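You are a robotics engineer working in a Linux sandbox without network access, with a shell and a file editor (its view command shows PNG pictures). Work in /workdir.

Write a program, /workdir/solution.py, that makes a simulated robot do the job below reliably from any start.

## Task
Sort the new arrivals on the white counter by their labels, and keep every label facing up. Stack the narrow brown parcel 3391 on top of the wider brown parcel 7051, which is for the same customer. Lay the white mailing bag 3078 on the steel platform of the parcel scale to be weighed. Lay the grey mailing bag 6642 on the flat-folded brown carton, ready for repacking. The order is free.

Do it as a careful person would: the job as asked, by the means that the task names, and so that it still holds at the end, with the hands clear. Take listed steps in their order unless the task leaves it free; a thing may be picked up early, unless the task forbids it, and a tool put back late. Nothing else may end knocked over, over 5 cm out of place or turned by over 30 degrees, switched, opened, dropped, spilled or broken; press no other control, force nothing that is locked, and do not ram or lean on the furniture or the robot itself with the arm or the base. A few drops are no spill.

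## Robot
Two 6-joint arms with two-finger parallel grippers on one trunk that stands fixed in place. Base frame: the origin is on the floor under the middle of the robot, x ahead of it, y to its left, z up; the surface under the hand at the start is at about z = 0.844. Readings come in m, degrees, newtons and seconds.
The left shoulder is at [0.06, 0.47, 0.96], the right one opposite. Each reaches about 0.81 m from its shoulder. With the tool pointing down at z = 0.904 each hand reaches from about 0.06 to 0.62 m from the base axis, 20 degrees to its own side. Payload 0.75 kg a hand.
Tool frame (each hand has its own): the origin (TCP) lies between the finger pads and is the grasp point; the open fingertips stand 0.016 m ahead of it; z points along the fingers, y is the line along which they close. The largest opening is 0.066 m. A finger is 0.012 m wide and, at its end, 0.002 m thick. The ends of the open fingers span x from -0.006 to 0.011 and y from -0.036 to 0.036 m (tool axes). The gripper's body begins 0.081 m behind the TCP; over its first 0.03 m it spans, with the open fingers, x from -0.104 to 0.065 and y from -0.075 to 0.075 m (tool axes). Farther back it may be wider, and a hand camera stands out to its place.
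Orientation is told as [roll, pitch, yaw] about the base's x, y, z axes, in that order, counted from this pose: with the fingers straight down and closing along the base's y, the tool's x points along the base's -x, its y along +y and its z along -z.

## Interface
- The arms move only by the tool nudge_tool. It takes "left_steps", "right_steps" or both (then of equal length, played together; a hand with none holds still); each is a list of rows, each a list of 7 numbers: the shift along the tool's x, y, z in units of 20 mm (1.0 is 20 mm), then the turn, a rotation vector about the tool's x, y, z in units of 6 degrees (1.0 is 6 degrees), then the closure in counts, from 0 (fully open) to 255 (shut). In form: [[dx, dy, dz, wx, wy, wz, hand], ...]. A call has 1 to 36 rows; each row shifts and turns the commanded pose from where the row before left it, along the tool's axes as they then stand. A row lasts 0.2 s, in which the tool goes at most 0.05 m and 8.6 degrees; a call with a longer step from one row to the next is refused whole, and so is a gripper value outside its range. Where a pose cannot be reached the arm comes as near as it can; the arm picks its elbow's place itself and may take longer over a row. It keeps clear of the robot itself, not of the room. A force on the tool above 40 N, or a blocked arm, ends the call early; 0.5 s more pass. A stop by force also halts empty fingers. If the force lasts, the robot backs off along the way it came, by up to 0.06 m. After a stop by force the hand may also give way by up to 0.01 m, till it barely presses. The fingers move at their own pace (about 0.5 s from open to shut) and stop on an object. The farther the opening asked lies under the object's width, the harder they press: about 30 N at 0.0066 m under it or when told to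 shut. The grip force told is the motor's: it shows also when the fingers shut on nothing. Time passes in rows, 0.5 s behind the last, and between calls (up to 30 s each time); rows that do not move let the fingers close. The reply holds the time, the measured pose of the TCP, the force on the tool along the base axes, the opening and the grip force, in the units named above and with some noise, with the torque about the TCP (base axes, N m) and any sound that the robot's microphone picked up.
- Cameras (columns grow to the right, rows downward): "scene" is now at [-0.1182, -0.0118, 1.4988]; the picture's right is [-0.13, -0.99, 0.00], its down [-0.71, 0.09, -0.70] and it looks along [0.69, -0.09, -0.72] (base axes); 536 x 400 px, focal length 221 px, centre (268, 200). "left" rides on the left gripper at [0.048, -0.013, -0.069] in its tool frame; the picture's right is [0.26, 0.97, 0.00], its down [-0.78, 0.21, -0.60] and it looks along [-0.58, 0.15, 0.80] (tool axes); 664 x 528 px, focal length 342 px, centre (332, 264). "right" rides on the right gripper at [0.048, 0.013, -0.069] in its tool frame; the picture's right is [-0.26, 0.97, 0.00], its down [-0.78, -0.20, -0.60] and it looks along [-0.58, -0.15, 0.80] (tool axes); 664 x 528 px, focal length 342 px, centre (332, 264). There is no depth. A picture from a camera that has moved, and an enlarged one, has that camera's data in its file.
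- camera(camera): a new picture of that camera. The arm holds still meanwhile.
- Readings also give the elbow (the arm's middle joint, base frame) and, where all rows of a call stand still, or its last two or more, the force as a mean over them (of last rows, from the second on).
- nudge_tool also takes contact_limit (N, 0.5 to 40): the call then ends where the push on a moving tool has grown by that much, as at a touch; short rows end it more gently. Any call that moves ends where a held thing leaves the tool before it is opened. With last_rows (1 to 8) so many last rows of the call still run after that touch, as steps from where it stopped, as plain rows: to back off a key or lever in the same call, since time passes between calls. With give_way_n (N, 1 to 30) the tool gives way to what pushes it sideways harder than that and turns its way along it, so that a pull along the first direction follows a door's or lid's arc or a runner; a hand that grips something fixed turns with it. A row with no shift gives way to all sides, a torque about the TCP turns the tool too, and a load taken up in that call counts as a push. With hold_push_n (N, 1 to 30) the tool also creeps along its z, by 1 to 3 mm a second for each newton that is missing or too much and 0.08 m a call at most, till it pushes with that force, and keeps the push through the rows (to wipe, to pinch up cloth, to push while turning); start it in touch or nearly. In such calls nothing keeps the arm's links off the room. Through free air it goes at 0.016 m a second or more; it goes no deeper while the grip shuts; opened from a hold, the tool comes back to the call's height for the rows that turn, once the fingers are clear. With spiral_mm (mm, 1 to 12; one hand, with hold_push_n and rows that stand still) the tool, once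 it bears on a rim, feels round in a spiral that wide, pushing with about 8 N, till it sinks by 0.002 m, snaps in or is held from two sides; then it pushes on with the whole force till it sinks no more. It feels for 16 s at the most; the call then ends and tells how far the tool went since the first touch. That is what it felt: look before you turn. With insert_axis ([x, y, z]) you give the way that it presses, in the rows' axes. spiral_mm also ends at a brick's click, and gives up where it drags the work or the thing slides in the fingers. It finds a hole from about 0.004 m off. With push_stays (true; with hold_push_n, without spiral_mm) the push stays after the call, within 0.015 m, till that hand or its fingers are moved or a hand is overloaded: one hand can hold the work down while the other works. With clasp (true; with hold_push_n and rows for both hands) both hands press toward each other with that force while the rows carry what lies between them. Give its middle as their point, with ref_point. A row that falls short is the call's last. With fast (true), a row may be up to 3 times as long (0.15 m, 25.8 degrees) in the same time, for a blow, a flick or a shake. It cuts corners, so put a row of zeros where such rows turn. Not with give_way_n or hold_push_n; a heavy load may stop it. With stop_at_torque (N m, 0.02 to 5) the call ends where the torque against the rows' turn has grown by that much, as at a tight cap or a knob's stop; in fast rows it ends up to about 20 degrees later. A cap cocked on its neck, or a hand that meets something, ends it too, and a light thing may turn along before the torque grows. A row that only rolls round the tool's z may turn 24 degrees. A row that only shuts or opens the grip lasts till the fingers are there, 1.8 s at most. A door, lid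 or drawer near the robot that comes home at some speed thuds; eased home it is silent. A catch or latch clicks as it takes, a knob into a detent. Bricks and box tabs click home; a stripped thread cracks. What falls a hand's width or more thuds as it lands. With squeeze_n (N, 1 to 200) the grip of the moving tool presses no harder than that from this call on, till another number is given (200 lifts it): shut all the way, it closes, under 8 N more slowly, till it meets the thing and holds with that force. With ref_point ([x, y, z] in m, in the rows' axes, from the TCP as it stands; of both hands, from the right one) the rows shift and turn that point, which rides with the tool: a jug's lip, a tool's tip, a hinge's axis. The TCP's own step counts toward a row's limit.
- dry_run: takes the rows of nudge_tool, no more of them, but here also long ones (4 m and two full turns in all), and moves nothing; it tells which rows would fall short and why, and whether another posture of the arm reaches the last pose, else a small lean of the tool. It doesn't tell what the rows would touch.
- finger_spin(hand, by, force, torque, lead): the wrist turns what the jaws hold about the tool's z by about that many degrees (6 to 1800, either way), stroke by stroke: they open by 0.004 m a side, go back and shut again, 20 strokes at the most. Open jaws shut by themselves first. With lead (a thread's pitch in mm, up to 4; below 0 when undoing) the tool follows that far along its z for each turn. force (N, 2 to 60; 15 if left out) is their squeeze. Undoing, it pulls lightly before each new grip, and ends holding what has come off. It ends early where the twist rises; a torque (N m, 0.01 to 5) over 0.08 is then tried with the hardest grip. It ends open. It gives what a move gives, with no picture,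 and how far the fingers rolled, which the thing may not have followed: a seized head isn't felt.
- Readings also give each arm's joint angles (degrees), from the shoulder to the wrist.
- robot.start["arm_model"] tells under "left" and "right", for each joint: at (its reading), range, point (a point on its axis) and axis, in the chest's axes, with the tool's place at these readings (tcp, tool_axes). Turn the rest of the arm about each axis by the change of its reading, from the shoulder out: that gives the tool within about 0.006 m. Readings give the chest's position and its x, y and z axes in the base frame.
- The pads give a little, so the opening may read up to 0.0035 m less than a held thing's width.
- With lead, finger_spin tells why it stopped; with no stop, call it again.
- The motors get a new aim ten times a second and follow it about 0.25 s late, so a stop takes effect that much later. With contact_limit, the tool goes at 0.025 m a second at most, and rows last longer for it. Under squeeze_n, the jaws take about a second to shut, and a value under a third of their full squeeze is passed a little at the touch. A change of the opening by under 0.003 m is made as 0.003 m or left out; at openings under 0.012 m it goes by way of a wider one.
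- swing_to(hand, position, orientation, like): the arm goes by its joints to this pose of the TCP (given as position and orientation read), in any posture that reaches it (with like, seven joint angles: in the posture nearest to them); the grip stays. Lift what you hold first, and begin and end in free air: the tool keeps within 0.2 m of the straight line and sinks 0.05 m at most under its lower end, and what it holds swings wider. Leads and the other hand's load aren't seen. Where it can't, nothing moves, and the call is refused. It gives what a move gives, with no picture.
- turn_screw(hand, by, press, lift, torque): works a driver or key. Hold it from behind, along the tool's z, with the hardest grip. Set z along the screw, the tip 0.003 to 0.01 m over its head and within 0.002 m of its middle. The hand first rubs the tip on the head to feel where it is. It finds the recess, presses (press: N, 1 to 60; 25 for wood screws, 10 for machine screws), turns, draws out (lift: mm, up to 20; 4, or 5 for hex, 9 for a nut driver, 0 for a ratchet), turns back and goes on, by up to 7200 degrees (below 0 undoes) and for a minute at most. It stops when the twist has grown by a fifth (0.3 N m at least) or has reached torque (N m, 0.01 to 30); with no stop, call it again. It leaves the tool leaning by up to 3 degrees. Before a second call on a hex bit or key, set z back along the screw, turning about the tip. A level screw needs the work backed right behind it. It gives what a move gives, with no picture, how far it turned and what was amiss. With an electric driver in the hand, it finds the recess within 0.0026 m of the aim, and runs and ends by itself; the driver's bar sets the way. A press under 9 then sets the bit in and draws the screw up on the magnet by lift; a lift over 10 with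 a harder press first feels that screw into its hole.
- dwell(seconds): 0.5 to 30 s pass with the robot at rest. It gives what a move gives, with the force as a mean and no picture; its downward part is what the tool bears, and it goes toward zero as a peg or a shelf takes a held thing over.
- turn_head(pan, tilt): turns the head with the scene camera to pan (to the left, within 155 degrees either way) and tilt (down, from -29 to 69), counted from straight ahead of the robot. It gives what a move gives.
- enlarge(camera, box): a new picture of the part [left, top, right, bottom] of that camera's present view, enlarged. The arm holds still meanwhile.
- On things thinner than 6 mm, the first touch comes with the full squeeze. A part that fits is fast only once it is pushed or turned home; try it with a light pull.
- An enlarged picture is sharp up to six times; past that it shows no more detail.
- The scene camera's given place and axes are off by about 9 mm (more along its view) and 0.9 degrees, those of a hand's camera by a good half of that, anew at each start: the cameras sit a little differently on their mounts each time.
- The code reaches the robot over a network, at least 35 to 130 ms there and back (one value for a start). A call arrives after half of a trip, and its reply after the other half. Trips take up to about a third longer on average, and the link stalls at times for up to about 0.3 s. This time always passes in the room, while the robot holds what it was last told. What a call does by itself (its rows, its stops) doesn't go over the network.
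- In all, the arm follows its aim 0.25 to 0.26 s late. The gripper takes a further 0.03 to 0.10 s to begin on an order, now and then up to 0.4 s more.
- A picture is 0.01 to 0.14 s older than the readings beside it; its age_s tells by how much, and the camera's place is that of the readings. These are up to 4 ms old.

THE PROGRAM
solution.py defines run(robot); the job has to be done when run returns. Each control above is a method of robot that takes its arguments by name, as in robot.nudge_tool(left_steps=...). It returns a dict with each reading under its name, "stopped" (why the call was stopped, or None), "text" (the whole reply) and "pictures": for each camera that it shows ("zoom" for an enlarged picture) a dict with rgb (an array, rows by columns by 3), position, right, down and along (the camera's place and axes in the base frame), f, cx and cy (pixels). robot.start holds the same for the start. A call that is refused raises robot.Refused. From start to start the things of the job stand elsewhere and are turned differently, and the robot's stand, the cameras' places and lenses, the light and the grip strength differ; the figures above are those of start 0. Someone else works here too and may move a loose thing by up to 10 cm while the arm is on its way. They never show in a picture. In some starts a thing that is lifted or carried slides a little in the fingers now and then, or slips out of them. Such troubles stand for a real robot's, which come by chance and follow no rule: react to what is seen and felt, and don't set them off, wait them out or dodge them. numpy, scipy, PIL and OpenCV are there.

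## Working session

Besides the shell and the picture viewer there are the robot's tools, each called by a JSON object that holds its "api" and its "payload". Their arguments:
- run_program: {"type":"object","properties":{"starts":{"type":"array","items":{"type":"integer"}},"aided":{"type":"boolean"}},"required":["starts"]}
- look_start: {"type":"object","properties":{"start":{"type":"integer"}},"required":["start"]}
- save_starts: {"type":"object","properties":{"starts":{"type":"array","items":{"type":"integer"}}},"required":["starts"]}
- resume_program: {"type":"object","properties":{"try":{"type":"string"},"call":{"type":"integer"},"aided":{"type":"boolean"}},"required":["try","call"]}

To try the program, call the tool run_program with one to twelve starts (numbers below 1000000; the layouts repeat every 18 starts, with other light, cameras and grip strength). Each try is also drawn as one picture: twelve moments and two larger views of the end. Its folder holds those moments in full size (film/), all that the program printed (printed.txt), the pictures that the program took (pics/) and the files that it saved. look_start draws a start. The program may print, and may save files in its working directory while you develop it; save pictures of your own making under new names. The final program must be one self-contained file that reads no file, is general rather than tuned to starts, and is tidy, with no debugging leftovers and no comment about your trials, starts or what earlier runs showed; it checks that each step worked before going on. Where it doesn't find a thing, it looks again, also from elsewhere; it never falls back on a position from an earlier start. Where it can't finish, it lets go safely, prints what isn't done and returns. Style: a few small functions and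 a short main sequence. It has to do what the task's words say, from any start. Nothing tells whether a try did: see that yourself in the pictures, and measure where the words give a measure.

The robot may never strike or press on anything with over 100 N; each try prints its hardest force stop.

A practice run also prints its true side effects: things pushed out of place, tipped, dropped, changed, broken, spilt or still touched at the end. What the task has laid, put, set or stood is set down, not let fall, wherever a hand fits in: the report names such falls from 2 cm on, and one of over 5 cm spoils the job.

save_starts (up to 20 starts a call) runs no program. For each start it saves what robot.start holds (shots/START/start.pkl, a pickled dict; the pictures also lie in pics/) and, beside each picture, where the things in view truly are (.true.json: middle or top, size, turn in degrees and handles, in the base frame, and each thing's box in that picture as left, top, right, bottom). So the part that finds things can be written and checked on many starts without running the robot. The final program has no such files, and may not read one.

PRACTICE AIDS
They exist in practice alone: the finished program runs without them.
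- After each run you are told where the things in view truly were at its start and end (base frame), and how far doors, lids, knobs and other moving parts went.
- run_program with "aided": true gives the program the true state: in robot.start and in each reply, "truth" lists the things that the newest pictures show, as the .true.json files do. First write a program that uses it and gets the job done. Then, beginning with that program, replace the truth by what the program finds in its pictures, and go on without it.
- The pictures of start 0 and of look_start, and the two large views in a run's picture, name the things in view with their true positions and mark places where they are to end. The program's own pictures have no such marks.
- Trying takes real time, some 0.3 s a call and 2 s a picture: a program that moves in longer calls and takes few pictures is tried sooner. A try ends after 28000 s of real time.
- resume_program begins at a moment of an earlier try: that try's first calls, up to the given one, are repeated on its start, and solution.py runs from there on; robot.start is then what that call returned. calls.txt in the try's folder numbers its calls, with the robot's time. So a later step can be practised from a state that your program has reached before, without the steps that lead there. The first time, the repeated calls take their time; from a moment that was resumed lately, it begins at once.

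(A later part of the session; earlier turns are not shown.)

View /workdir/v/fin.png

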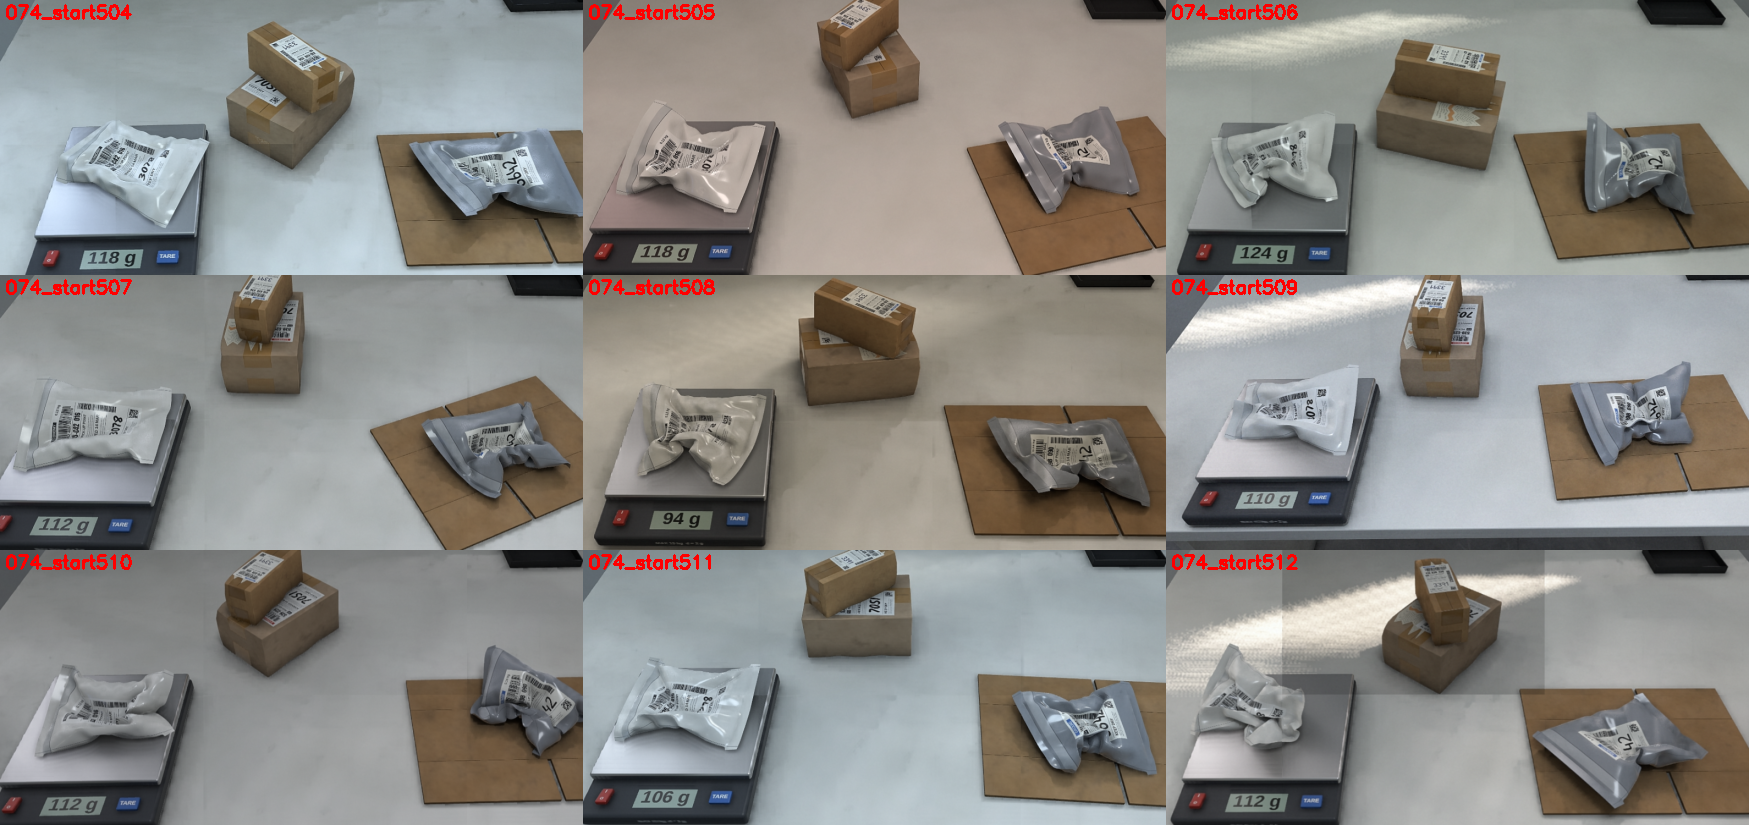

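{"api": "run_program", "payload": {"starts": [513,514,515,516,517,518,519,520,521,522,526,530]}}

```text
start 513: the program ran to its end; ended at 146 s after 142 calls; force stops 0; side effects: none; picture: runs/075_start513/film.png
truly, at the start (base frame, m): parcel middle [0.395, 0.002, 0.881], turned -148.0 degrees; parcel middle [0.649, 0.04, 0.891], turned 95.0 degrees; mailing bag middle [0.624, 0.248, 0.854]; scale platform top [0.399, 0.28, 0.888], turned -90.0 degrees; mailing bag middle [0.638, -0.282, 0.855]; flat-folded carton middle [0.4, -0.317, 0.847], turned 93.0 degrees; scale tare key middle [0.254, 0.2, 0.877], slid to -0.0 (shut 0.0, open 0.002); parcel scale middle [0.37, 0.28, 0.866], turned -90.0 degrees; scale power switch middle [0.255, 0.365, 0.879], turned to 12.0 degrees (shut -12.0, open 12.0)
truly, at the end (base frame, m): parcel middle [0.641, 0.042, 0.976], turned -125.0 degrees; parcel middle [0.649, 0.04, 0.891], turned 95.0 degrees; mailing bag middle [0.418, 0.279, 0.906]; scale platform top [0.399, 0.28, 0.888], turned -90.0 degrees; mailing bag middle [0.41, -0.287, 0.874]; flat-folded carton middle [0.4, -0.317, 0.847], turned 93.0 degrees; scale power switch middle [0.255, 0.365, 0.879], turned to 12.0 degrees (shut -12.0, open 12.0); parcel scale middle [0.37, 0.28, 0.866], turned -90.0 degrees; scale tare key middle [0.254, 0.2, 0.877], slid to -0.0 (shut 0.0, open 0.002)
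truly, parts that move: scale tare key slides from 0 (shut) to 2 (open) mm: -0 at the start, -0 to -0 on the way, -0 at the end; scale power switch turns from -12 (shut) to 12 (open) degrees: 12 at the start, 12 to 12 on the way, 12 at the end
All sorted.

start 514: the program ran to its end; ended at 153 s after 144 calls; force stops 0; side effects: none; picture: runs/075_start514/film.png
truly, at the start (base frame, m): parcel middle [0.322, 0.017, 0.881], turned -62.0 degrees; parcel middle [0.623, 0.003, 0.891], turned 114.0 degrees; mailing bag middle [0.624, 0.248, 0.854]; scale platform top [0.399, 0.28, 0.888], turned -90.0 degrees; mailing bag middle [0.639, -0.285, 0.855]; flat-folded carton middle [0.427, -0.333, 0.847], turned -91.0 degrees; scale tare key middle [0.254, 0.2, 0.877], slid to -0.0 (shut 0.0, open 0.002); parcel scale middle [0.37, 0.28, 0.866], turned -90.0 degrees; scale power switch middle [0.255, 0.365, 0.879], turned to 12.0 degrees (shut -12.0, open 12.0)
truly, at the end (base frame, m): parcel middle [0.627, 0.003, 0.976], turned -48.0 degrees; parcel middle [0.623, 0.003, 0.891], turned 114.0 degrees; mailing bag middle [0.407, 0.281, 0.913]; mailing bag middle [0.428, -0.319, 0.871]; flat-folded carton middle [0.427, -0.333, 0.847], turned -91.0 degrees; scale power switch middle [0.255, 0.365, 0.879], turned to 12.0 degrees (shut -12.0, open 12.0); parcel scale middle [0.37, 0.28, 0.866], turned -90.0 degrees; scale tare key middle [0.254, 0.2, 0.877], slid to -0.0 (shut 0.0, open 0.002)
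truly, parts that move: scale tare key slides from 0 (shut) to 2 (open) mm: -0 at the start, -0 to -0 on the way, -0 at the end; scale power switch turns from -12 (shut) to 12 (open) degrees: 12 at the start, 12 to 12 on the way, 12 at the end
All sorted.

start 515: the program ran to its end; ended at 201 s after 196 calls; force stops 0; side effects: none; picture: runs/075_start515/film.png
truly, at the start (base frame, m): parcel middle [0.321, 0.032, 0.881], turned 0.0 degrees; parcel middle [0.555, 0.028, 0.891], turned -75.0 degrees; mailing bag middle [0.624, 0.249, 0.854]; scale platform top [0.399, 0.28, 0.888], turned -90.0 degrees; mailing bag middle [0.641, -0.28, 0.857]; flat-folded carton middle [0.38, -0.32, 0.847], turned -90.0 degrees; scale tare key middle [0.254, 0.2, 0.877], slid to -0.0 (shut 0.0, open 0.002); parcel scale middle [0.37, 0.28, 0.866], turned -90.0 degrees; scale power switch middle [0.255, 0.365, 0.879], turned to 12.0 degrees (shut -12.0, open 12.0)
truly, at the end (base frame, m): parcel middle [0.554, 0.03, 0.976], turned -45.0 degrees; parcel middle [0.555, 0.028, 0.891], turned -75.0 degrees; mailing bag middle [0.438, 0.288, 0.913]; scale platform top [0.399, 0.28, 0.888], turned -90.0 degrees; mailing bag middle [0.365, -0.337, 0.878]; flat-folded carton middle [0.38, -0.32, 0.847], turned -90.0 degrees; scale power switch middle [0.255, 0.365, 0.879], turned to 12.0 degrees (shut -12.0, open 12.0); parcel scale middle [0.37, 0.28, 0.866], turned -90.0 degrees; scale tare key middle [0.254, 0.2, 0.877], slid to -0.0 (shut 0.0, open 0.002)
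truly, parts that move: scale tare key slides from 0 (shut) to 2 (open) mm: -0 at the start, -0 to -0 on the way, -0 at the end; scale power switch turns from -12 (shut) to 12 (open) degrees: 12 at the start, 12 to 12 on the way, 12 at the end
Looking again: the narrow parcel is not under the hand
All sorted.

start 516: the program ran to its end; ended at 162 s after 146 calls; force stops 0; side effects: none; picture: runs/075_start516/film.png
truly, at the start (base frame, m): parcel middle [0.321, 0.046, 0.881], turned 17.0 degrees; parcel middle [0.575, 0.01, 0.891], turned -125.0 degrees; mailing bag middle [0.624, 0.248, 0.854]; scale platform top [0.399, 0.28, 0.888], turned -90.0 degrees; mailing bag middle [0.638, -0.282, 0.855]; flat-folded carton middle [0.412, -0.315, 0.847], turned 95.0 degrees; scale tare key middle [0.254, 0.2, 0.877], slid to -0.0 (shut 0.0, open 0.002); parcel scale middle [0.37, 0.28, 0.866], turned -90.0 degrees; scale power switch middle [0.255, 0.365, 0.879], turned to 12.0 degrees (shut -12.0, open 12.0)
truly, at the end (base frame, m): parcel middle [0.567, 0.022, 0.976], turned 53.0 degrees; parcel middle [0.575, 0.01, 0.891], turned -125.0 degrees; mailing bag middle [0.409, 0.285, 0.909]; scale platform top [0.399, 0.28, 0.888], turned -90.0 degrees; mailing bag middle [0.422, -0.319, 0.872]; flat-folded carton middle [0.411, -0.315, 0.847], turned 95.0 degrees; scale power switch middle [0.255, 0.365, 0.879], turned to 12.0 degrees (shut -12.0, open 12.0); parcel scale middle [0.37, 0.28, 0.866], turned -90.0 degrees; scale tare key middle [0.254, 0.2, 0.877], slid to -0.0 (shut 0.0, open 0.002)
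truly, parts that move: scale tare key slides from 0 (shut) to 2 (open) mm: -0 at the start, -0 to -0 on the way, -0 at the end; scale power switch turns from -12 (shut) to 12 (open) degrees: 12 at the start, 12 to 12 on the way, 12 at the end
All sorted.

start 517: the program ran to its end; ended at 152 s after 150 calls; force stops 0; side effects: none; picture: runs/075_start517/film.png
truly, at the start (base frame, m): parcel middle [0.32, 0.077, 0.881], turned -59.0 degrees; parcel middle [0.563, 0.009, 0.891], turned -94.0 degrees; mailing bag middle [0.624, 0.248, 0.854]; scale platform top [0.399, 0.28, 0.888], turned -90.0 degrees; mailing bag middle [0.638, -0.283, 0.855]; flat-folded carton middle [0.417, -0.352, 0.847], turned -79.0 degrees; scale tare key middle [0.254, 0.2, 0.877], slid to -0.0 (shut 0.0, open 0.002); parcel scale middle [0.37, 0.28, 0.866], turned -90.0 degrees; scale power switch middle [0.255, 0.365, 0.879], turned to 12.0 degrees (shut -12.0, open 12.0)
truly, at the end (base frame, m): parcel middle [0.561, 0.011, 0.976], turned -61.0 degrees; parcel middle [0.563, 0.009, 0.891], turned -94.0 degrees; mailing bag middle [0.4, 0.288, 0.91]; mailing bag middle [0.41, -0.348, 0.874]; flat-folded carton middle [0.417, -0.352, 0.847], turned -79.0 degrees; scale power switch middle [0.255, 0.365, 0.879], turned to 12.0 degrees (shut -12.0, open 12.0); parcel scale middle [0.37, 0.28, 0.866], turned -90.0 degrees; scale tare key middle [0.254, 0.2, 0.877], slid to -0.0 (shut 0.0, open 0.002)
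truly, parts that move: scale tare key slides from 0 (shut) to 2 (open) mm: -0 at the start, -0 to -0 on the way, -0 at the end; scale power switch turns from -12 (shut) to 12 (open) degrees: 12 at the start, 12 to 12 on the way, 12 at the end
All sorted.

start 518: the program ran to its end; ended at 177 s after 158 calls; force stops 0; side effects: none; picture: runs/075_start518/film.png
truly, at the start (base frame, m): parcel middle [0.317, 0.005, 0.881], turned -75.0 degrees; parcel middle [0.55, 0.024, 0.891], turned 98.0 degrees; mailing bag middle [0.624, 0.249, 0.854]; scale platform top [0.399, 0.28, 0.888], turned -90.0 degrees; mailing bag middle [0.638, -0.282, 0.855]; flat-folded carton middle [0.368, -0.382, 0.847], turned 91.0 degrees; scale tare key middle [0.254, 0.2, 0.877], slid to -0.0 (shut 0.0, open 0.002); parcel scale middle [0.37, 0.28, 0.866], turned -90.0 degrees; scale power switch middle [0.255, 0.365, 0.879], turned to 12.0 degrees (shut -12.0, open 12.0)
truly, at the end (base frame, m): parcel middle [0.551, 0.023, 0.976], turned -48.0 degrees; parcel middle [0.55, 0.024, 0.891], turned 98.0 degrees; mailing bag middle [0.413, 0.286, 0.911]; scale platform top [0.399, 0.28, 0.888], turned -90.0 degrees; mailing bag middle [0.354, -0.396, 0.874]; flat-folded carton middle [0.368, -0.382, 0.847], turned 91.0 degrees; scale power switch middle [0.255, 0.365, 0.879], turned to 12.0 degrees (shut -12.0, open 12.0); parcel scale middle [0.37, 0.28, 0.866], turned -90.0 degrees; scale tare key middle [0.254, 0.2, 0.877], slid to -0.0 (shut 0.0, open 0.002)
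truly, parts that move: scale tare key slides from 0 (shut) to 2 (open) mm: -0 at the start, -0 to -0 on the way, -0 at the end; scale power switch turns from -12 (shut) to 12 (open) degrees: 12 at the start, 12 to 12 on the way, 12 at the end
All sorted.

start 519: the program ran to its end; ended at 155 s after 144 calls; force stops 0; side effects: none; picture: runs/075_start519/film.png
truly, at the start (base frame, m): parcel middle [0.398, 0.061, 0.881], turned -33.0 degrees; parcel middle [0.656, 0.034, 0.891], turned 74.0 degrees; mailing bag middle [0.624, 0.249, 0.854]; scale platform top [0.399, 0.28, 0.888], turned -90.0 degrees; mailing bag middle [0.638, -0.282, 0.855]; flat-folded carton middle [0.407, -0.285, 0.847], turned -83.0 degrees; scale tare key middle [0.254, 0.2, 0.877], slid to -0.0 (shut 0.0, open 0.002); parcel scale middle [0.37, 0.28, 0.866], turned -90.0 degrees; scale power switch middle [0.255, 0.365, 0.879], turned to 12.0 degrees (shut -12.0, open 12.0)
truly, at the end (base frame, m): parcel middle [0.649, 0.037, 0.976], turned 57.0 degrees; parcel middle [0.656, 0.034, 0.891], turned 74.0 degrees; mailing bag middle [0.393, 0.286, 0.912]; scale platform top [0.399, 0.28, 0.888], turned -90.0 degrees; mailing bag middle [0.399, -0.284, 0.871]; flat-folded carton middle [0.407, -0.285, 0.847], turned -83.0 degrees; scale power switch middle [0.255, 0.365, 0.879], turned to 12.0 degrees (shut -12.0, open 12.0); parcel scale middle [0.37, 0.28, 0.866], turned -90.0 degrees; scale tare key middle [0.254, 0.2, 0.877], slid to -0.0 (shut 0.0, open 0.002)
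truly, parts that move: scale tare key slides from 0 (shut) to 2 (open) mm: -0 at the start, -0 to -0 on the way, -0 at the end; scale power switch turns from -12 (shut) to 12 (open) degrees: 12 at the start, 12 to 12 on the way, 12 at the end
All sorted.

start 520: the program ran to its end; ended at 171 s after 161 calls; force stops 0; side effects: none; picture: runs/075_start520/film.png
truly, at the start (base frame, m): parcel middle [0.31, 0.034, 0.881], turned -131.0 degrees; parcel middle [0.547, 0.013, 0.891], turned -10.0 degrees; mailing bag middle [0.624, 0.248, 0.854]; scale platform top [0.399, 0.28, 0.888], turned -90.0 degrees; mailing bag middle [0.638, -0.282, 0.855]; flat-folded carton middle [0.401, -0.331, 0.847], turned 106.0 degrees; scale tare key middle [0.254, 0.2, 0.877], slid to -0.0 (shut 0.0, open 0.002); parcel scale middle [0.37, 0.28, 0.866], turned -90.0 degrees; scale power switch middle [0.255, 0.365, 0.879], turned to 12.0 degrees (shut -12.0, open 12.0)
truly, at the end (base frame, m): parcel middle [0.559, 0.017, 0.976], turned -151.0 degrees; parcel middle [0.547, 0.013, 0.891], turned -10.0 degrees; mailing bag middle [0.402, 0.26, 0.909]; scale platform top [0.399, 0.28, 0.888], turned -90.0 degrees; mailing bag middle [0.4, -0.318, 0.872]; flat-folded carton middle [0.401, -0.331, 0.847], turned 106.0 degrees; scale power switch middle [0.255, 0.365, 0.879], turned to 12.0 degrees (shut -12.0, open 12.0); parcel scale middle [0.37, 0.28, 0.866], turned -90.0 degrees; scale tare key middle [0.254, 0.2, 0.877], slid to -0.0 (shut 0.0, open 0.002)
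truly, parts that move: scale tare key slides from 0 (shut) to 2 (open) mm: -0 at the start, -0 to -0 on the way, -0 at the end; scale power switch turns from -12 (shut) to 12 (open) degrees: 12 at the start, 12 to 12 on the way, 12 at the end
All sorted.

start 521: the program ran to its end; ended at 204 s after 182 calls; force stops 0; side effects: none; picture: runs/075_start521/film.png
truly, at the start (base frame, m): parcel middle [0.409, -0.015, 0.881], turned -24.0 degrees; parcel middle [0.63, 0.013, 0.891], turned 10.0 degrees; mailing bag middle [0.674, 0.249, 0.854]; scale platform top [0.449, 0.28, 0.888], turned -90.0 degrees; mailing bag middle [0.689, -0.283, 0.855]; flat-folded carton middle [0.467, -0.418, 0.847], turned -95.0 degrees; scale tare key middle [0.304, 0.2, 0.877], slid to -0.0 (shut 0.0, open 0.002); parcel scale middle [0.42, 0.28, 0.866], turned -90.0 degrees; scale power switch middle [0.305, 0.365, 0.879], turned to 12.0 degrees (shut -12.0, open 12.0)
truly, at the end (base frame, m): parcel middle [0.638, 0.01, 0.976], turned 51.0 degrees; parcel middle [0.63, 0.013, 0.891], turned 10.0 degrees; mailing bag middle [0.465, 0.282, 0.908]; scale platform top [0.449, 0.28, 0.888], turned -90.0 degrees; mailing bag middle [0.469, -0.411, 0.872]; flat-folded carton middle [0.467, -0.418, 0.847], turned -95.0 degrees; scale power switch middle [0.305, 0.365, 0.879], turned to 12.0 degrees (shut -12.0, open 12.0); parcel scale middle [0.42, 0.28, 0.866], turned -90.0 degrees; scale tare key middle [0.304, 0.2, 0.877], slid to -0.0 (shut 0.0, open 0.002)
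truly, parts that move: scale tare key slides from 0 (shut) to 2 (open) mm: -0 at the start, -0 to -0 on the way, -0 at the end; scale power switch turns from -12 (shut) to 12 (open) degrees: 12 at the start, 12 to 12 on the way, 12 at the end
Looking again: stopped in row 4 (left hand): the held thing left the tool; the commanded pose is now the measured one
All sorted.

start 522: the program ran to its end; ended at 179 s after 174 calls; force stops 0; side effects: none; picture: runs/075_start522/film.png
truly, at the start (base frame, m): parcel middle [0.368, -0.059, 0.881], turned 175.0 degrees; parcel middle [0.557, -0.042, 0.891], turned -128.0 degrees; mailing bag middle [0.624, 0.198, 0.854]; scale platform top [0.399, 0.23, 0.888], turned -90.0 degrees; mailing bag middle [0.641, -0.33, 0.857]; flat-folded carton middle [0.38, -0.37, 0.847], turned -90.0 degrees; scale tare key middle [0.254, 0.15, 0.877], slid to -0.0 (shut 0.0, open 0.002); parcel scale middle [0.37, 0.23, 0.866], turned -90.0 degrees; scale power switch middle [0.255, 0.315, 0.879], turned to 12.0 degrees (shut -12.0, open 12.0)
truly, at the end (base frame, m): parcel middle [0.564, -0.039, 0.976], turned -136.0 degrees; parcel middle [0.557, -0.042, 0.891], turned -128.0 degrees; mailing bag middle [0.394, 0.215, 0.907]; mailing bag middle [0.404, -0.364, 0.886]; flat-folded carton middle [0.38, -0.37, 0.847], turned -90.0 degrees; scale power switch middle [0.255, 0.315, 0.879], turned to 12.0 degrees (shut -12.0, open 12.0); parcel scale middle [0.37, 0.23, 0.866], turned -90.0 degrees; scale tare key middle [0.254, 0.15, 0.877], slid to -0.0 (shut 0.0, open 0.002)
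truly, parts that move: scale tare key slides from 0 (shut) to 2 (open) mm: -0 at the start, -0 to -0 on the way, -0 at the end; scale power switch turns from -12 (shut) to 12 (open) degrees: 12 at the start, 12 to 12 on the way, 12 at the end
Looking again: the narrow parcel is not under the hand
All sorted.

start 526: the program ran to its end; ended at 170 s after 160 calls; force stops 0; side effects: none; picture: runs/075_start526/film.png
truly, at the start (base frame, m): parcel middle [0.396, -0.112, 0.881], turned 135.0 degrees; parcel middle [0.592, -0.085, 0.891], turned -172.0 degrees; mailing bag middle [0.624, 0.148, 0.854]; scale platform top [0.399, 0.18, 0.888], turned -90.0 degrees; mailing bag middle [0.641, -0.38, 0.857]; flat-folded carton middle [0.38, -0.42, 0.847], turned -90.0 degrees; scale tare key middle [0.254, 0.1, 0.877], slid to -0.0 (shut 0.0, open 0.002); parcel scale middle [0.37, 0.18, 0.866], turned -90.0 degrees; scale power switch middle [0.255, 0.265, 0.879], turned to 12.0 degrees (shut -12.0, open 12.0)
truly, at the end (base frame, m): parcel middle [0.594, -0.087, 0.976], turned 146.0 degrees; parcel middle [0.592, -0.085, 0.891], turned -172.0 degrees; mailing bag middle [0.396, 0.175, 0.917]; mailing bag middle [0.374, -0.41, 0.871]; flat-folded carton middle [0.38, -0.42, 0.847], turned -90.0 degrees; scale power switch middle [0.255, 0.265, 0.879], turned to 12.0 degrees (shut -12.0, open 12.0); parcel scale middle [0.37, 0.18, 0.866], turned -90.0 degrees; scale tare key middle [0.254, 0.1, 0.877], slid to -0.0 (shut 0.0, open 0.002)
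truly, parts that move: scale tare key slides from 0 (shut) to 2 (open) mm: -0 at the start, -0 to -0 on the way, -0 at the end; scale power switch turns from -12 (shut) to 12 (open) degrees: 12 at the start, 12 to 12 on the way, 12 at the end
All sorted.

start 530: the program ran to its end; ended at 249 s after 224 calls; force stops 0; side effects: none; picture: runs/075_start530/film.png
truly, at the start (base frame, m): parcel middle [0.395, -0.016, 0.881], turned 44.0 degrees; parcel middle [0.619, -0.05, 0.891], turned 52.0 degrees; mailing bag middle [0.624, 0.198, 0.854]; scale platform top [0.399, 0.23, 0.888], turned -90.0 degrees; mailing bag middle [0.641, -0.33, 0.857]; flat-folded carton middle [0.38, -0.37, 0.847], turned -90.0 degrees; scale tare key middle [0.254, 0.15, 0.877], slid to -0.0 (shut 0.0, open 0.002); parcel scale middle [0.37, 0.23, 0.866], turned -90.0 degrees; scale power switch middle [0.255, 0.315, 0.879], turned to 12.0 degrees (shut -12.0, open 12.0)
truly, at the end (base frame, m): parcel middle [0.617, -0.049, 0.976], turned -65.0 degrees; parcel middle [0.619, -0.05, 0.891], turned 52.0 degrees; mailing bag middle [0.403, 0.222, 0.912]; mailing bag middle [0.39, -0.317, 0.881]; flat-folded carton middle [0.38, -0.37, 0.847], turned -90.0 degrees; scale power switch middle [0.255, 0.315, 0.879], turned to 12.0 degrees (shut -12.0, open 12.0); parcel scale middle [0.37, 0.23, 0.866], turned -90.0 degrees; scale tare key middle [0.254, 0.15, 0.877], slid to -0.0 (shut 0.0, open 0.002)
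truly, parts that move: scale tare key slides from 0 (shut) to 2 (open) mm: -0 at the start, -0 to -0 on the way, -0 at the end; scale power switch turns from -12 (shut) to 12 (open) degrees: 12 at the start, 12 to 12 on the way, 12 at the end
Looking again: a finger landed on the narrow parcel
Looking again: a finger landed on the narrow parcel
All sorted.
```

```bash
cd /workdir && md5sum solution.py && cat fz.py && python3 fz.py 075 && ls -la v/fin.png && ls
```

```text
569708c3e350c70b8165fab24e49065a  solution.py
"""python3 fz.py RUN: end state from the last straight-ahead panorama, cropped round the things (no log needed)"""
import sys,glob,numpy as np,cv2
import dev,fin
ims=[]
for d in sorted(glob.glob(f'runs/{sys.argv[1]}_start*'),key=lambda d:int(d.split('start')[1])):
    p=dev.stitch(fin.panos(d)[-1]); v=dev.View(p)
    y=([.23,.33,.18,.38,.18,.38,.38,.33,.23]+[.28]*9)[int(d.split('start')[1])%18]
    u=v.pixel(np.array([0.47,y-0.29,0.9]))
    im=cv2.getRectSubPix(p['rgb'],(1060,500),(float(u[0]),float(u[1])))
    im=cv2.resize(im,None,fx=0.55,fy=0.55,interpolation=cv2.INTER_AREA)
    cv2.putText(im,d[5:],(5,18),0,0.6,(0,0,255),2); ims.append(im)
while len(ims)%3: ims.append(ims[0]*0)
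cv2.imwrite('v/fin.png',np.vstack([np.hstack(ims[i:i+3]) for i in range(0,len(ims),3)]))
-rw-r--r-- 1 agent agent 2290022 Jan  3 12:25 v/fin.png
ba.py
dev.py
dev_022.py
dev_025.py
dev_036.py
dev_040.py
dev_053.py
dev_057.py
dev_073.py
dev_074.py
dev_old.py
fin.py
fq.py
ft.py
fz.py
g0.py
holds.sh
hv.py
hv2.py
hx.py
la.py
lb.py
lib.py
lm.py
mk.sh
mkp.sh
mont.py
nums.py
ov.py
p1.py
p10.py
p11.py
p12.py
p13.py
p14.py
p2.py
p3.py
p3b.py
p4.py
p5.py
p6.py
p7.py
p8.py
p9.py
pics
plans.py
ps.py
px.py
q1.py
q2.py
q3.py
q4.py
q5.py
r1.py
r2.py
r3.py
r4.py
r5.py
r6.py
r7.py
r8.py
rel.py
rs.py
runs
s1.py
s2.py
s3.py
s4.py
s5.py
shots
show.sh
solution.py
start0
stm.py
sum.py
sv.py
t1.py
t2.py
t3.py
t4.py
t5.py
t6.py
t7.py
t8.py
ts.py
ts2.py
tv.py
v
vis0.py
vision.py
wc.py
ws.py
wz.py
```

View /workdir/v/fin.png

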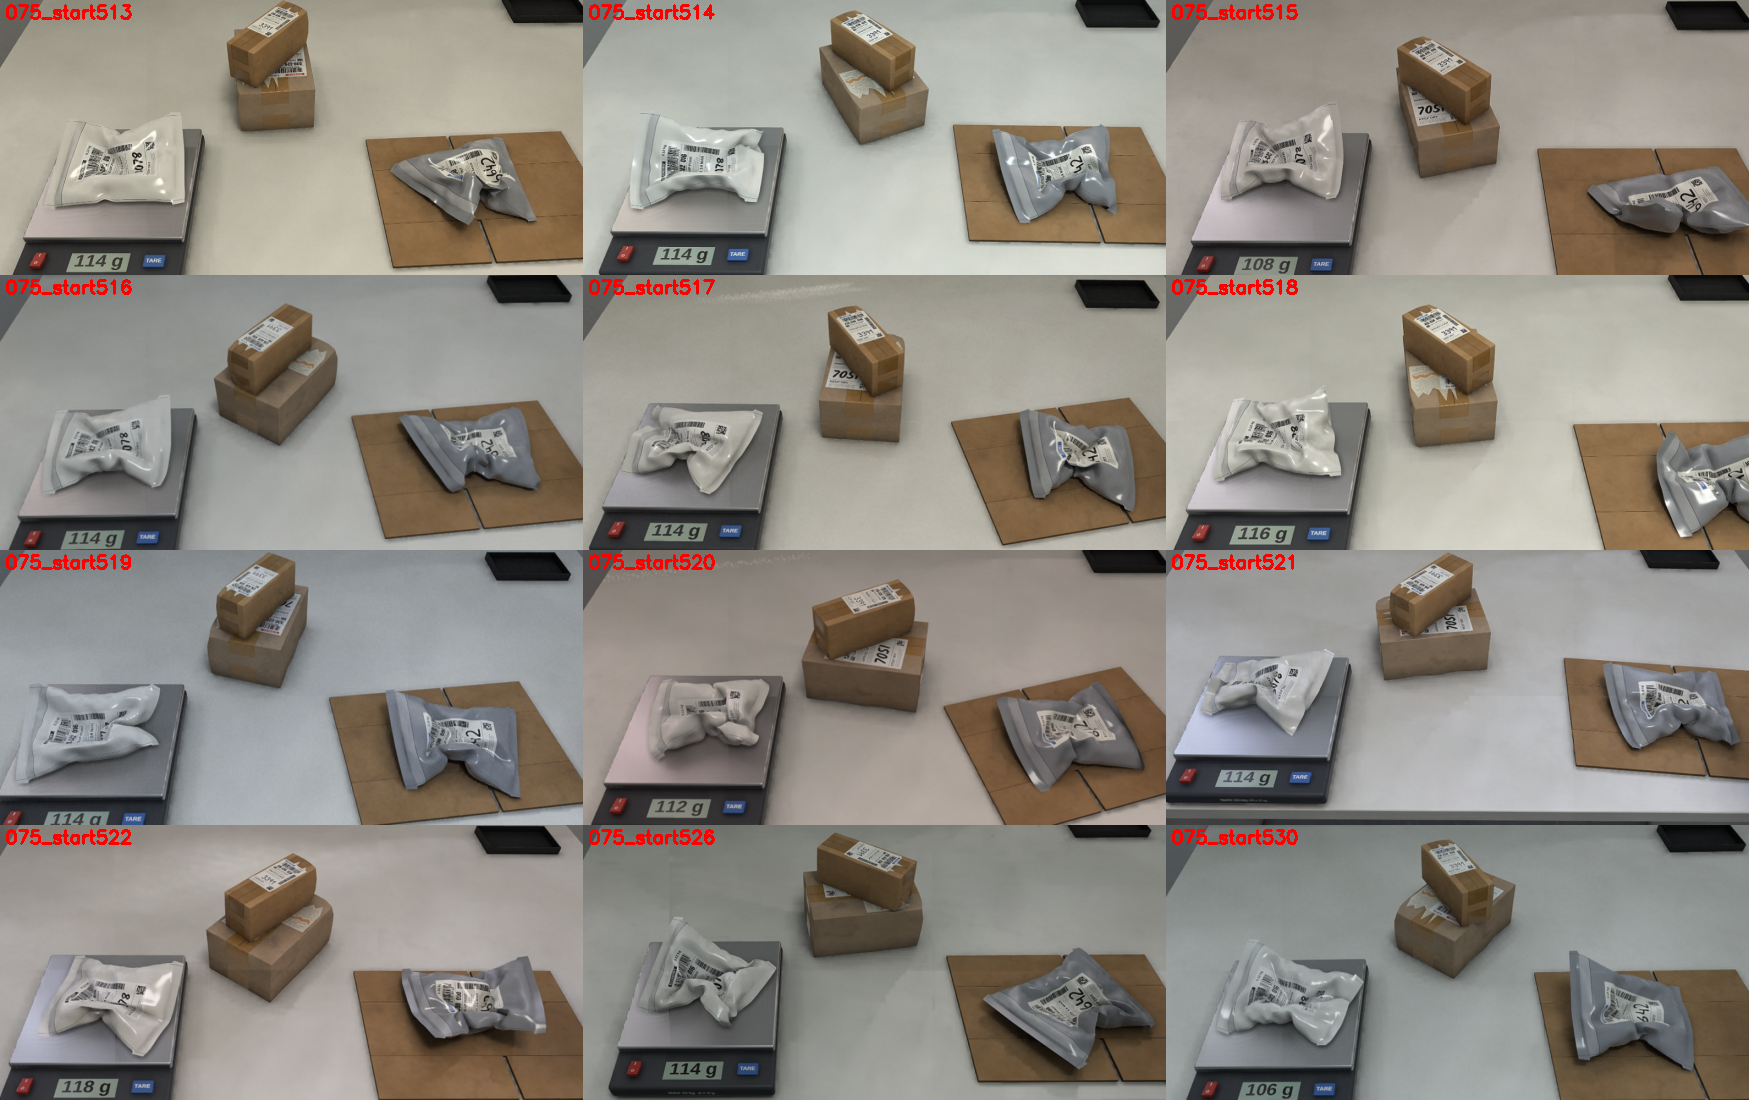

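```bash
cd /workdir && ls runs | tail -25 && for d in runs/074_start505 runs/075_start521 runs/075_start522 runs/075_start530; do echo == $d; ls $d; cat $d/printed.txt; done
```

```text
073_start87048
073_start87052
073_start87084
073_start87088
074_start504
074_start505
074_start506
074_start507
074_start508
074_start509
074_start510
074_start511
074_start512
075_start513
075_start514
075_start515
075_start516
075_start517
075_start518
075_start519
075_start520
075_start521
075_start522
075_start526
075_start530
== runs/074_start505
calls.txt
film
film.png
pics
printed.txt
solution.py
Looking again: stopped in row 4 (left hand): the held thing left the tool; the commanded pose is now the measured one
All sorted.
== runs/075_start521
calls.txt
film
film.png
pics
printed.txt
solution.py
Looking again: stopped in row 4 (left hand): the held thing left the tool; the commanded pose is now the measured one
All sorted.
== runs/075_start522
calls.txt
film
film.png
pics
printed.txt
solution.py
Looking again: the narrow parcel is not under the hand
All sorted.
== runs/075_start530
calls.txt
film
film.png
pics
printed.txt
solution.py
Looking again: a finger landed on the narrow parcel
Looking again: a finger landed on the narrow parcel
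All sorted.
```

View /workdir/runs/075_start515/film.png

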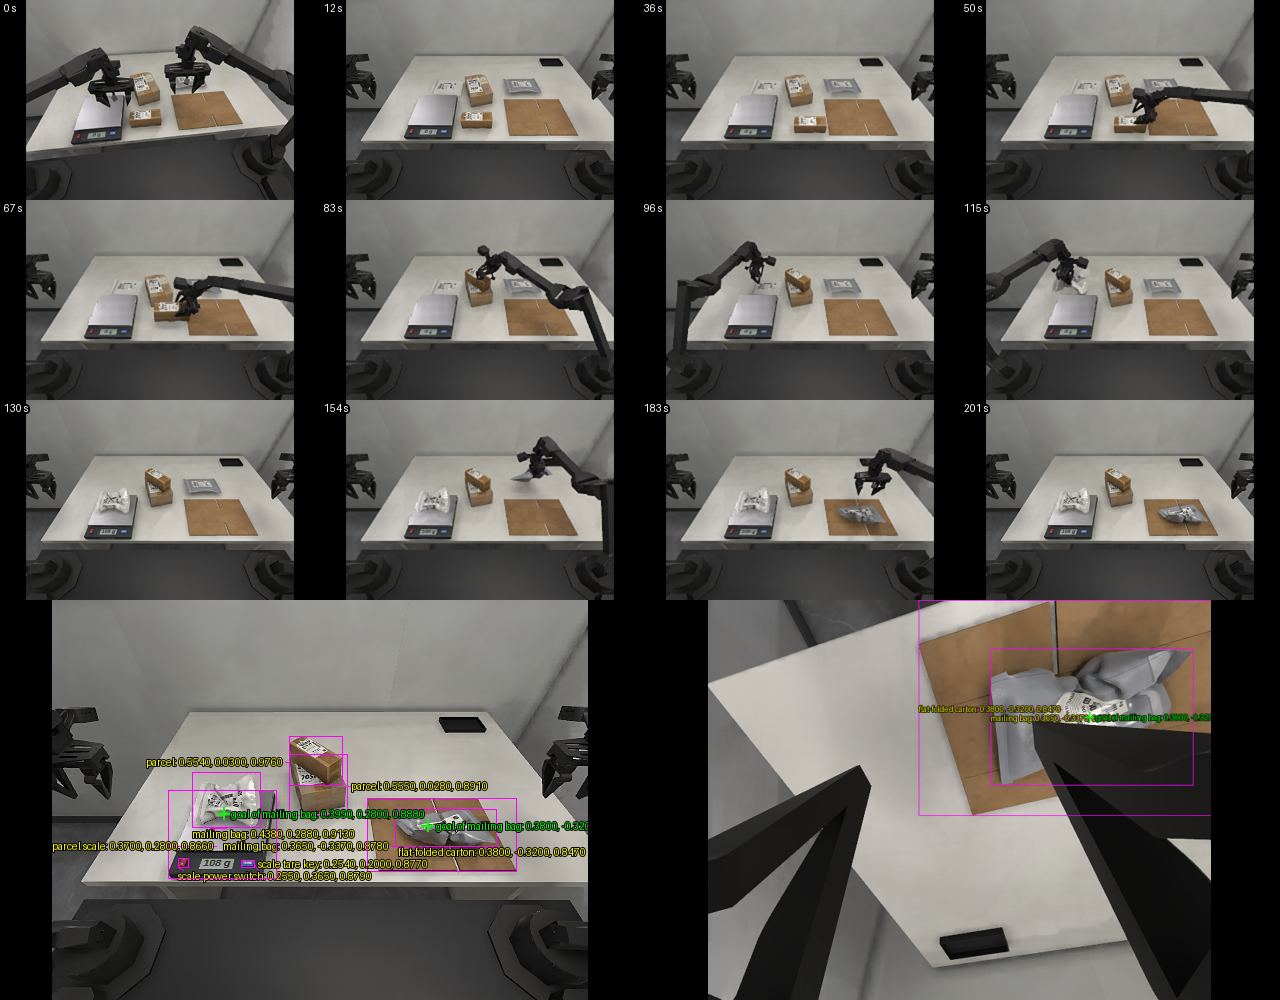

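View /workdir/runs/075_start522/film.png

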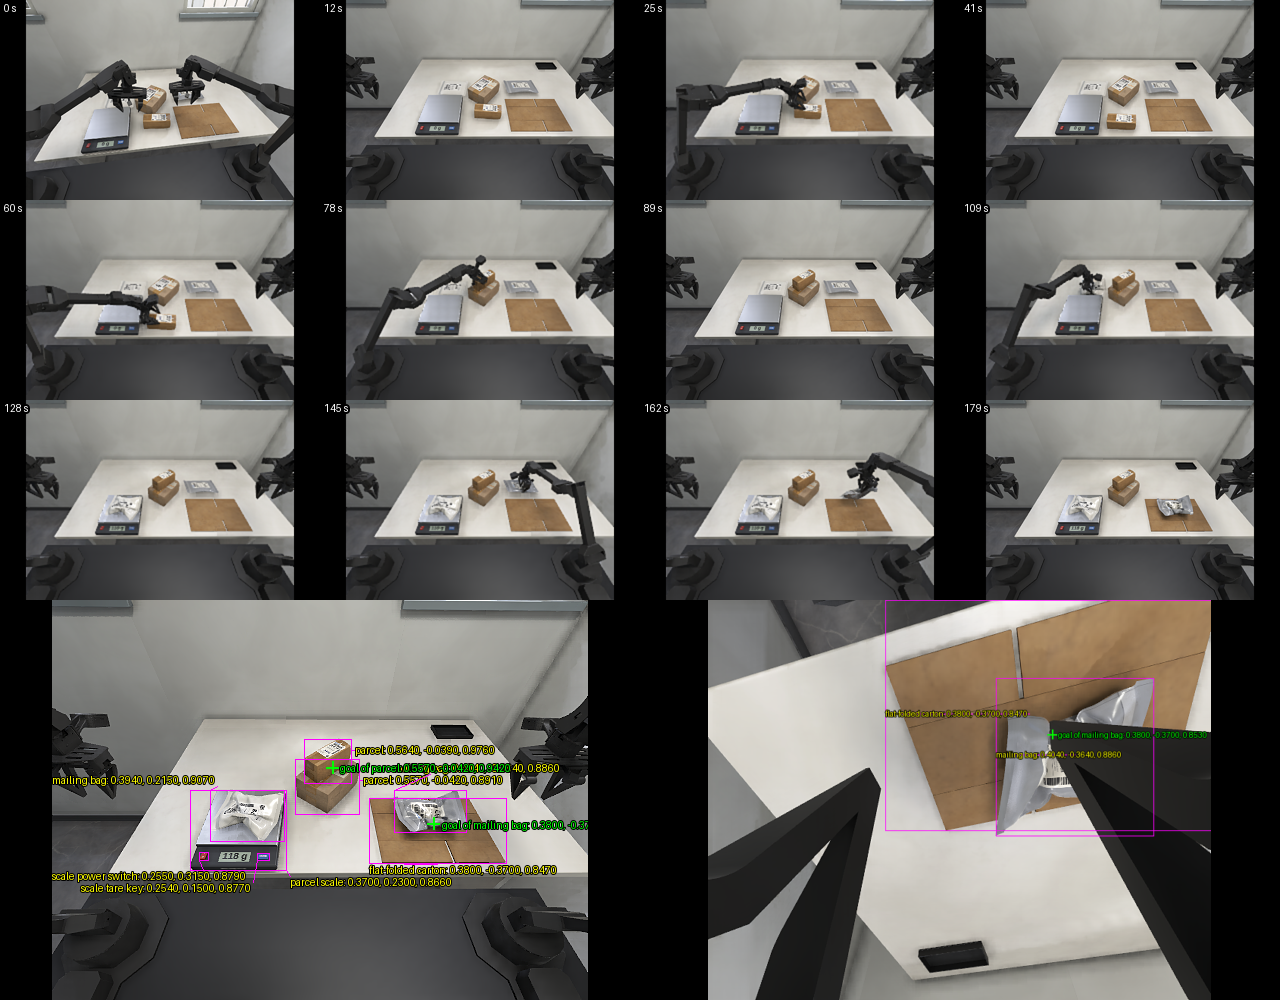

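```bash
cd /workdir && for d in runs/074_start505 runs/075_start521; do echo == $d; wc -l $d/calls.txt; cut -c1-200 $d/calls.txt | head -70; ls $d/film; done
```

```text
== runs/074_start505
194 runs/074_start505/calls.txt
1 1.5 s nudge_tool
2 1.7 s camera
3 3.2 s nudge_tool
4 3.3 s camera
5 4.8 s nudge_tool
6 4.9 s camera
7 6.6 s nudge_tool
8 6.7 s camera
9 8.4 s nudge_tool
10 8.6 s camera
11 10.2 s nudge_tool
12 10.4 s camera
13 11.3 s nudge_tool
14 12.2 s nudge_tool
15 13.3 s turn_head
16 13.5 s camera
17 13.6 s enlarge
18 13.8 s enlarge
19 13.9 s enlarge
20 14.1 s enlarge
21 14.2 s enlarge
22 14.4 s enlarge
23 21.5 s nudge_tool
24 21.7 s camera
25 22.8 s nudge_tool
26 24.2 s nudge_tool
27 24.4 s camera
28 25.5 s nudge_tool
29 26.7 s nudge_tool
30 26.8 s camera
31 28.0 s nudge_tool
32 29.2 s nudge_tool
33 29.4 s camera
34 30.6 s nudge_tool
35 31.9 s nudge_tool
36 32.0 s camera
37 32.4 s enlarge
38 33.9 s nudge_tool
39 34.8 s nudge_tool
40 35.6 s nudge_tool
41 36.5 s nudge_tool
42 37.3 s nudge_tool
43 38.2 s nudge_tool
44 39.1 s nudge_tool
45 40.0 s nudge_tool
46 40.8 s nudge_tool
47 42.3 s nudge_tool
48 43.9 s nudge_tool
49 46.3 s nudge_tool
50 48.3 s nudge_tool
51 49.8 s nudge_tool
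52 51.0 s nudge_tool
53 51.9 s nudge_tool
54 55.3 s nudge_tool
55 56.2 s nudge_tool
56 57.3 s turn_head
57 57.5 s camera
58 57.6 s enlarge
59 57.8 s enlarge
60 57.9 s enlarge
61 58.1 s enlarge
62 58.2 s enlarge
63 58.3 s enlarge
64 67.8 s nudge_tool
65 67.9 s camera
66 69.0 s nudge_tool
67 70.5 s nudge_tool
68 70.6 s camera
69 71.9 s nudge_tool
70 73.2 s nudge_tool
00_0s.png
01_14s.png
02_32s.png
03_55s.png
04_73s.png
05_89s.png
06_106s.png
07_126s.png
08_141s.png
09_171s.png
10_203s.png
11_217s.png
== runs/075_start521
182 runs/075_start521/calls.txt
1 1.6 s nudge_tool
2 1.7 s camera
3 3.4 s nudge_tool
4 3.5 s camera
5 5.1 s nudge_tool
6 5.2 s camera
7 6.7 s nudge_tool
8 6.8 s camera
9 8.2 s nudge_tool
10 8.4 s camera
11 9.8 s nudge_tool
12 9.9 s camera
13 10.8 s nudge_tool
14 11.6 s nudge_tool
15 12.8 s turn_head
16 12.9 s camera
17 13.0 s enlarge
18 13.1 s enlarge
19 13.2 s enlarge
20 13.3 s enlarge
21 13.5 s enlarge
22 13.6 s enlarge
23 22.3 s nudge_tool
24 22.4 s camera
25 23.4 s nudge_tool
26 24.6 s nudge_tool
27 24.8 s camera
28 26.1 s nudge_tool
29 27.3 s nudge_tool
30 27.4 s camera
31 28.5 s nudge_tool
32 29.7 s nudge_tool
33 29.8 s camera
34 30.1 s enlarge
35 31.8 s nudge_tool
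36 32.6 s nudge_tool
37 33.4 s nudge_tool
38 34.2 s nudge_tool
39 35.0 s nudge_tool
40 35.8 s nudge_tool
41 36.6 s nudge_tool
42 37.5 s nudge_tool
43 38.3 s nudge_tool
44 39.7 s nudge_tool
45 41.3 s nudge_tool
46 42.7 s nudge_tool
47 43.7 s nudge_tool
48 47.1 s nudge_tool
49 48.1 s nudge_tool
50 48.9 s nudge_tool
51 49.0 s enlarge
52 51.0 s nudge_tool
53 51.8 s nudge_tool
54 52.6 s nudge_tool
55 53.4 s nudge_tool
56 54.2 s nudge_tool
57 55.1 s nudge_tool
58 55.9 s nudge_tool
59 56.7 s nudge_tool
60 58.1 s nudge_tool
61 60.1 s nudge_tool
62 64.7 s nudge_tool
63 65.5 s nudge_tool
64 66.6 s turn_head
65 66.8 s camera
66 66.9 s enlarge
67 67.0 s enlarge
68 67.1 s enlarge
69 67.2 s enlarge
70 67.3 s enlarge
00_0s.png
01_13s.png
02_33s.png
03_49s.png
04_66s.png
05_81s.png
06_100s.png
07_114s.png
08_136s.png
09_159s.png
10_191s.png
11_204s.png
```

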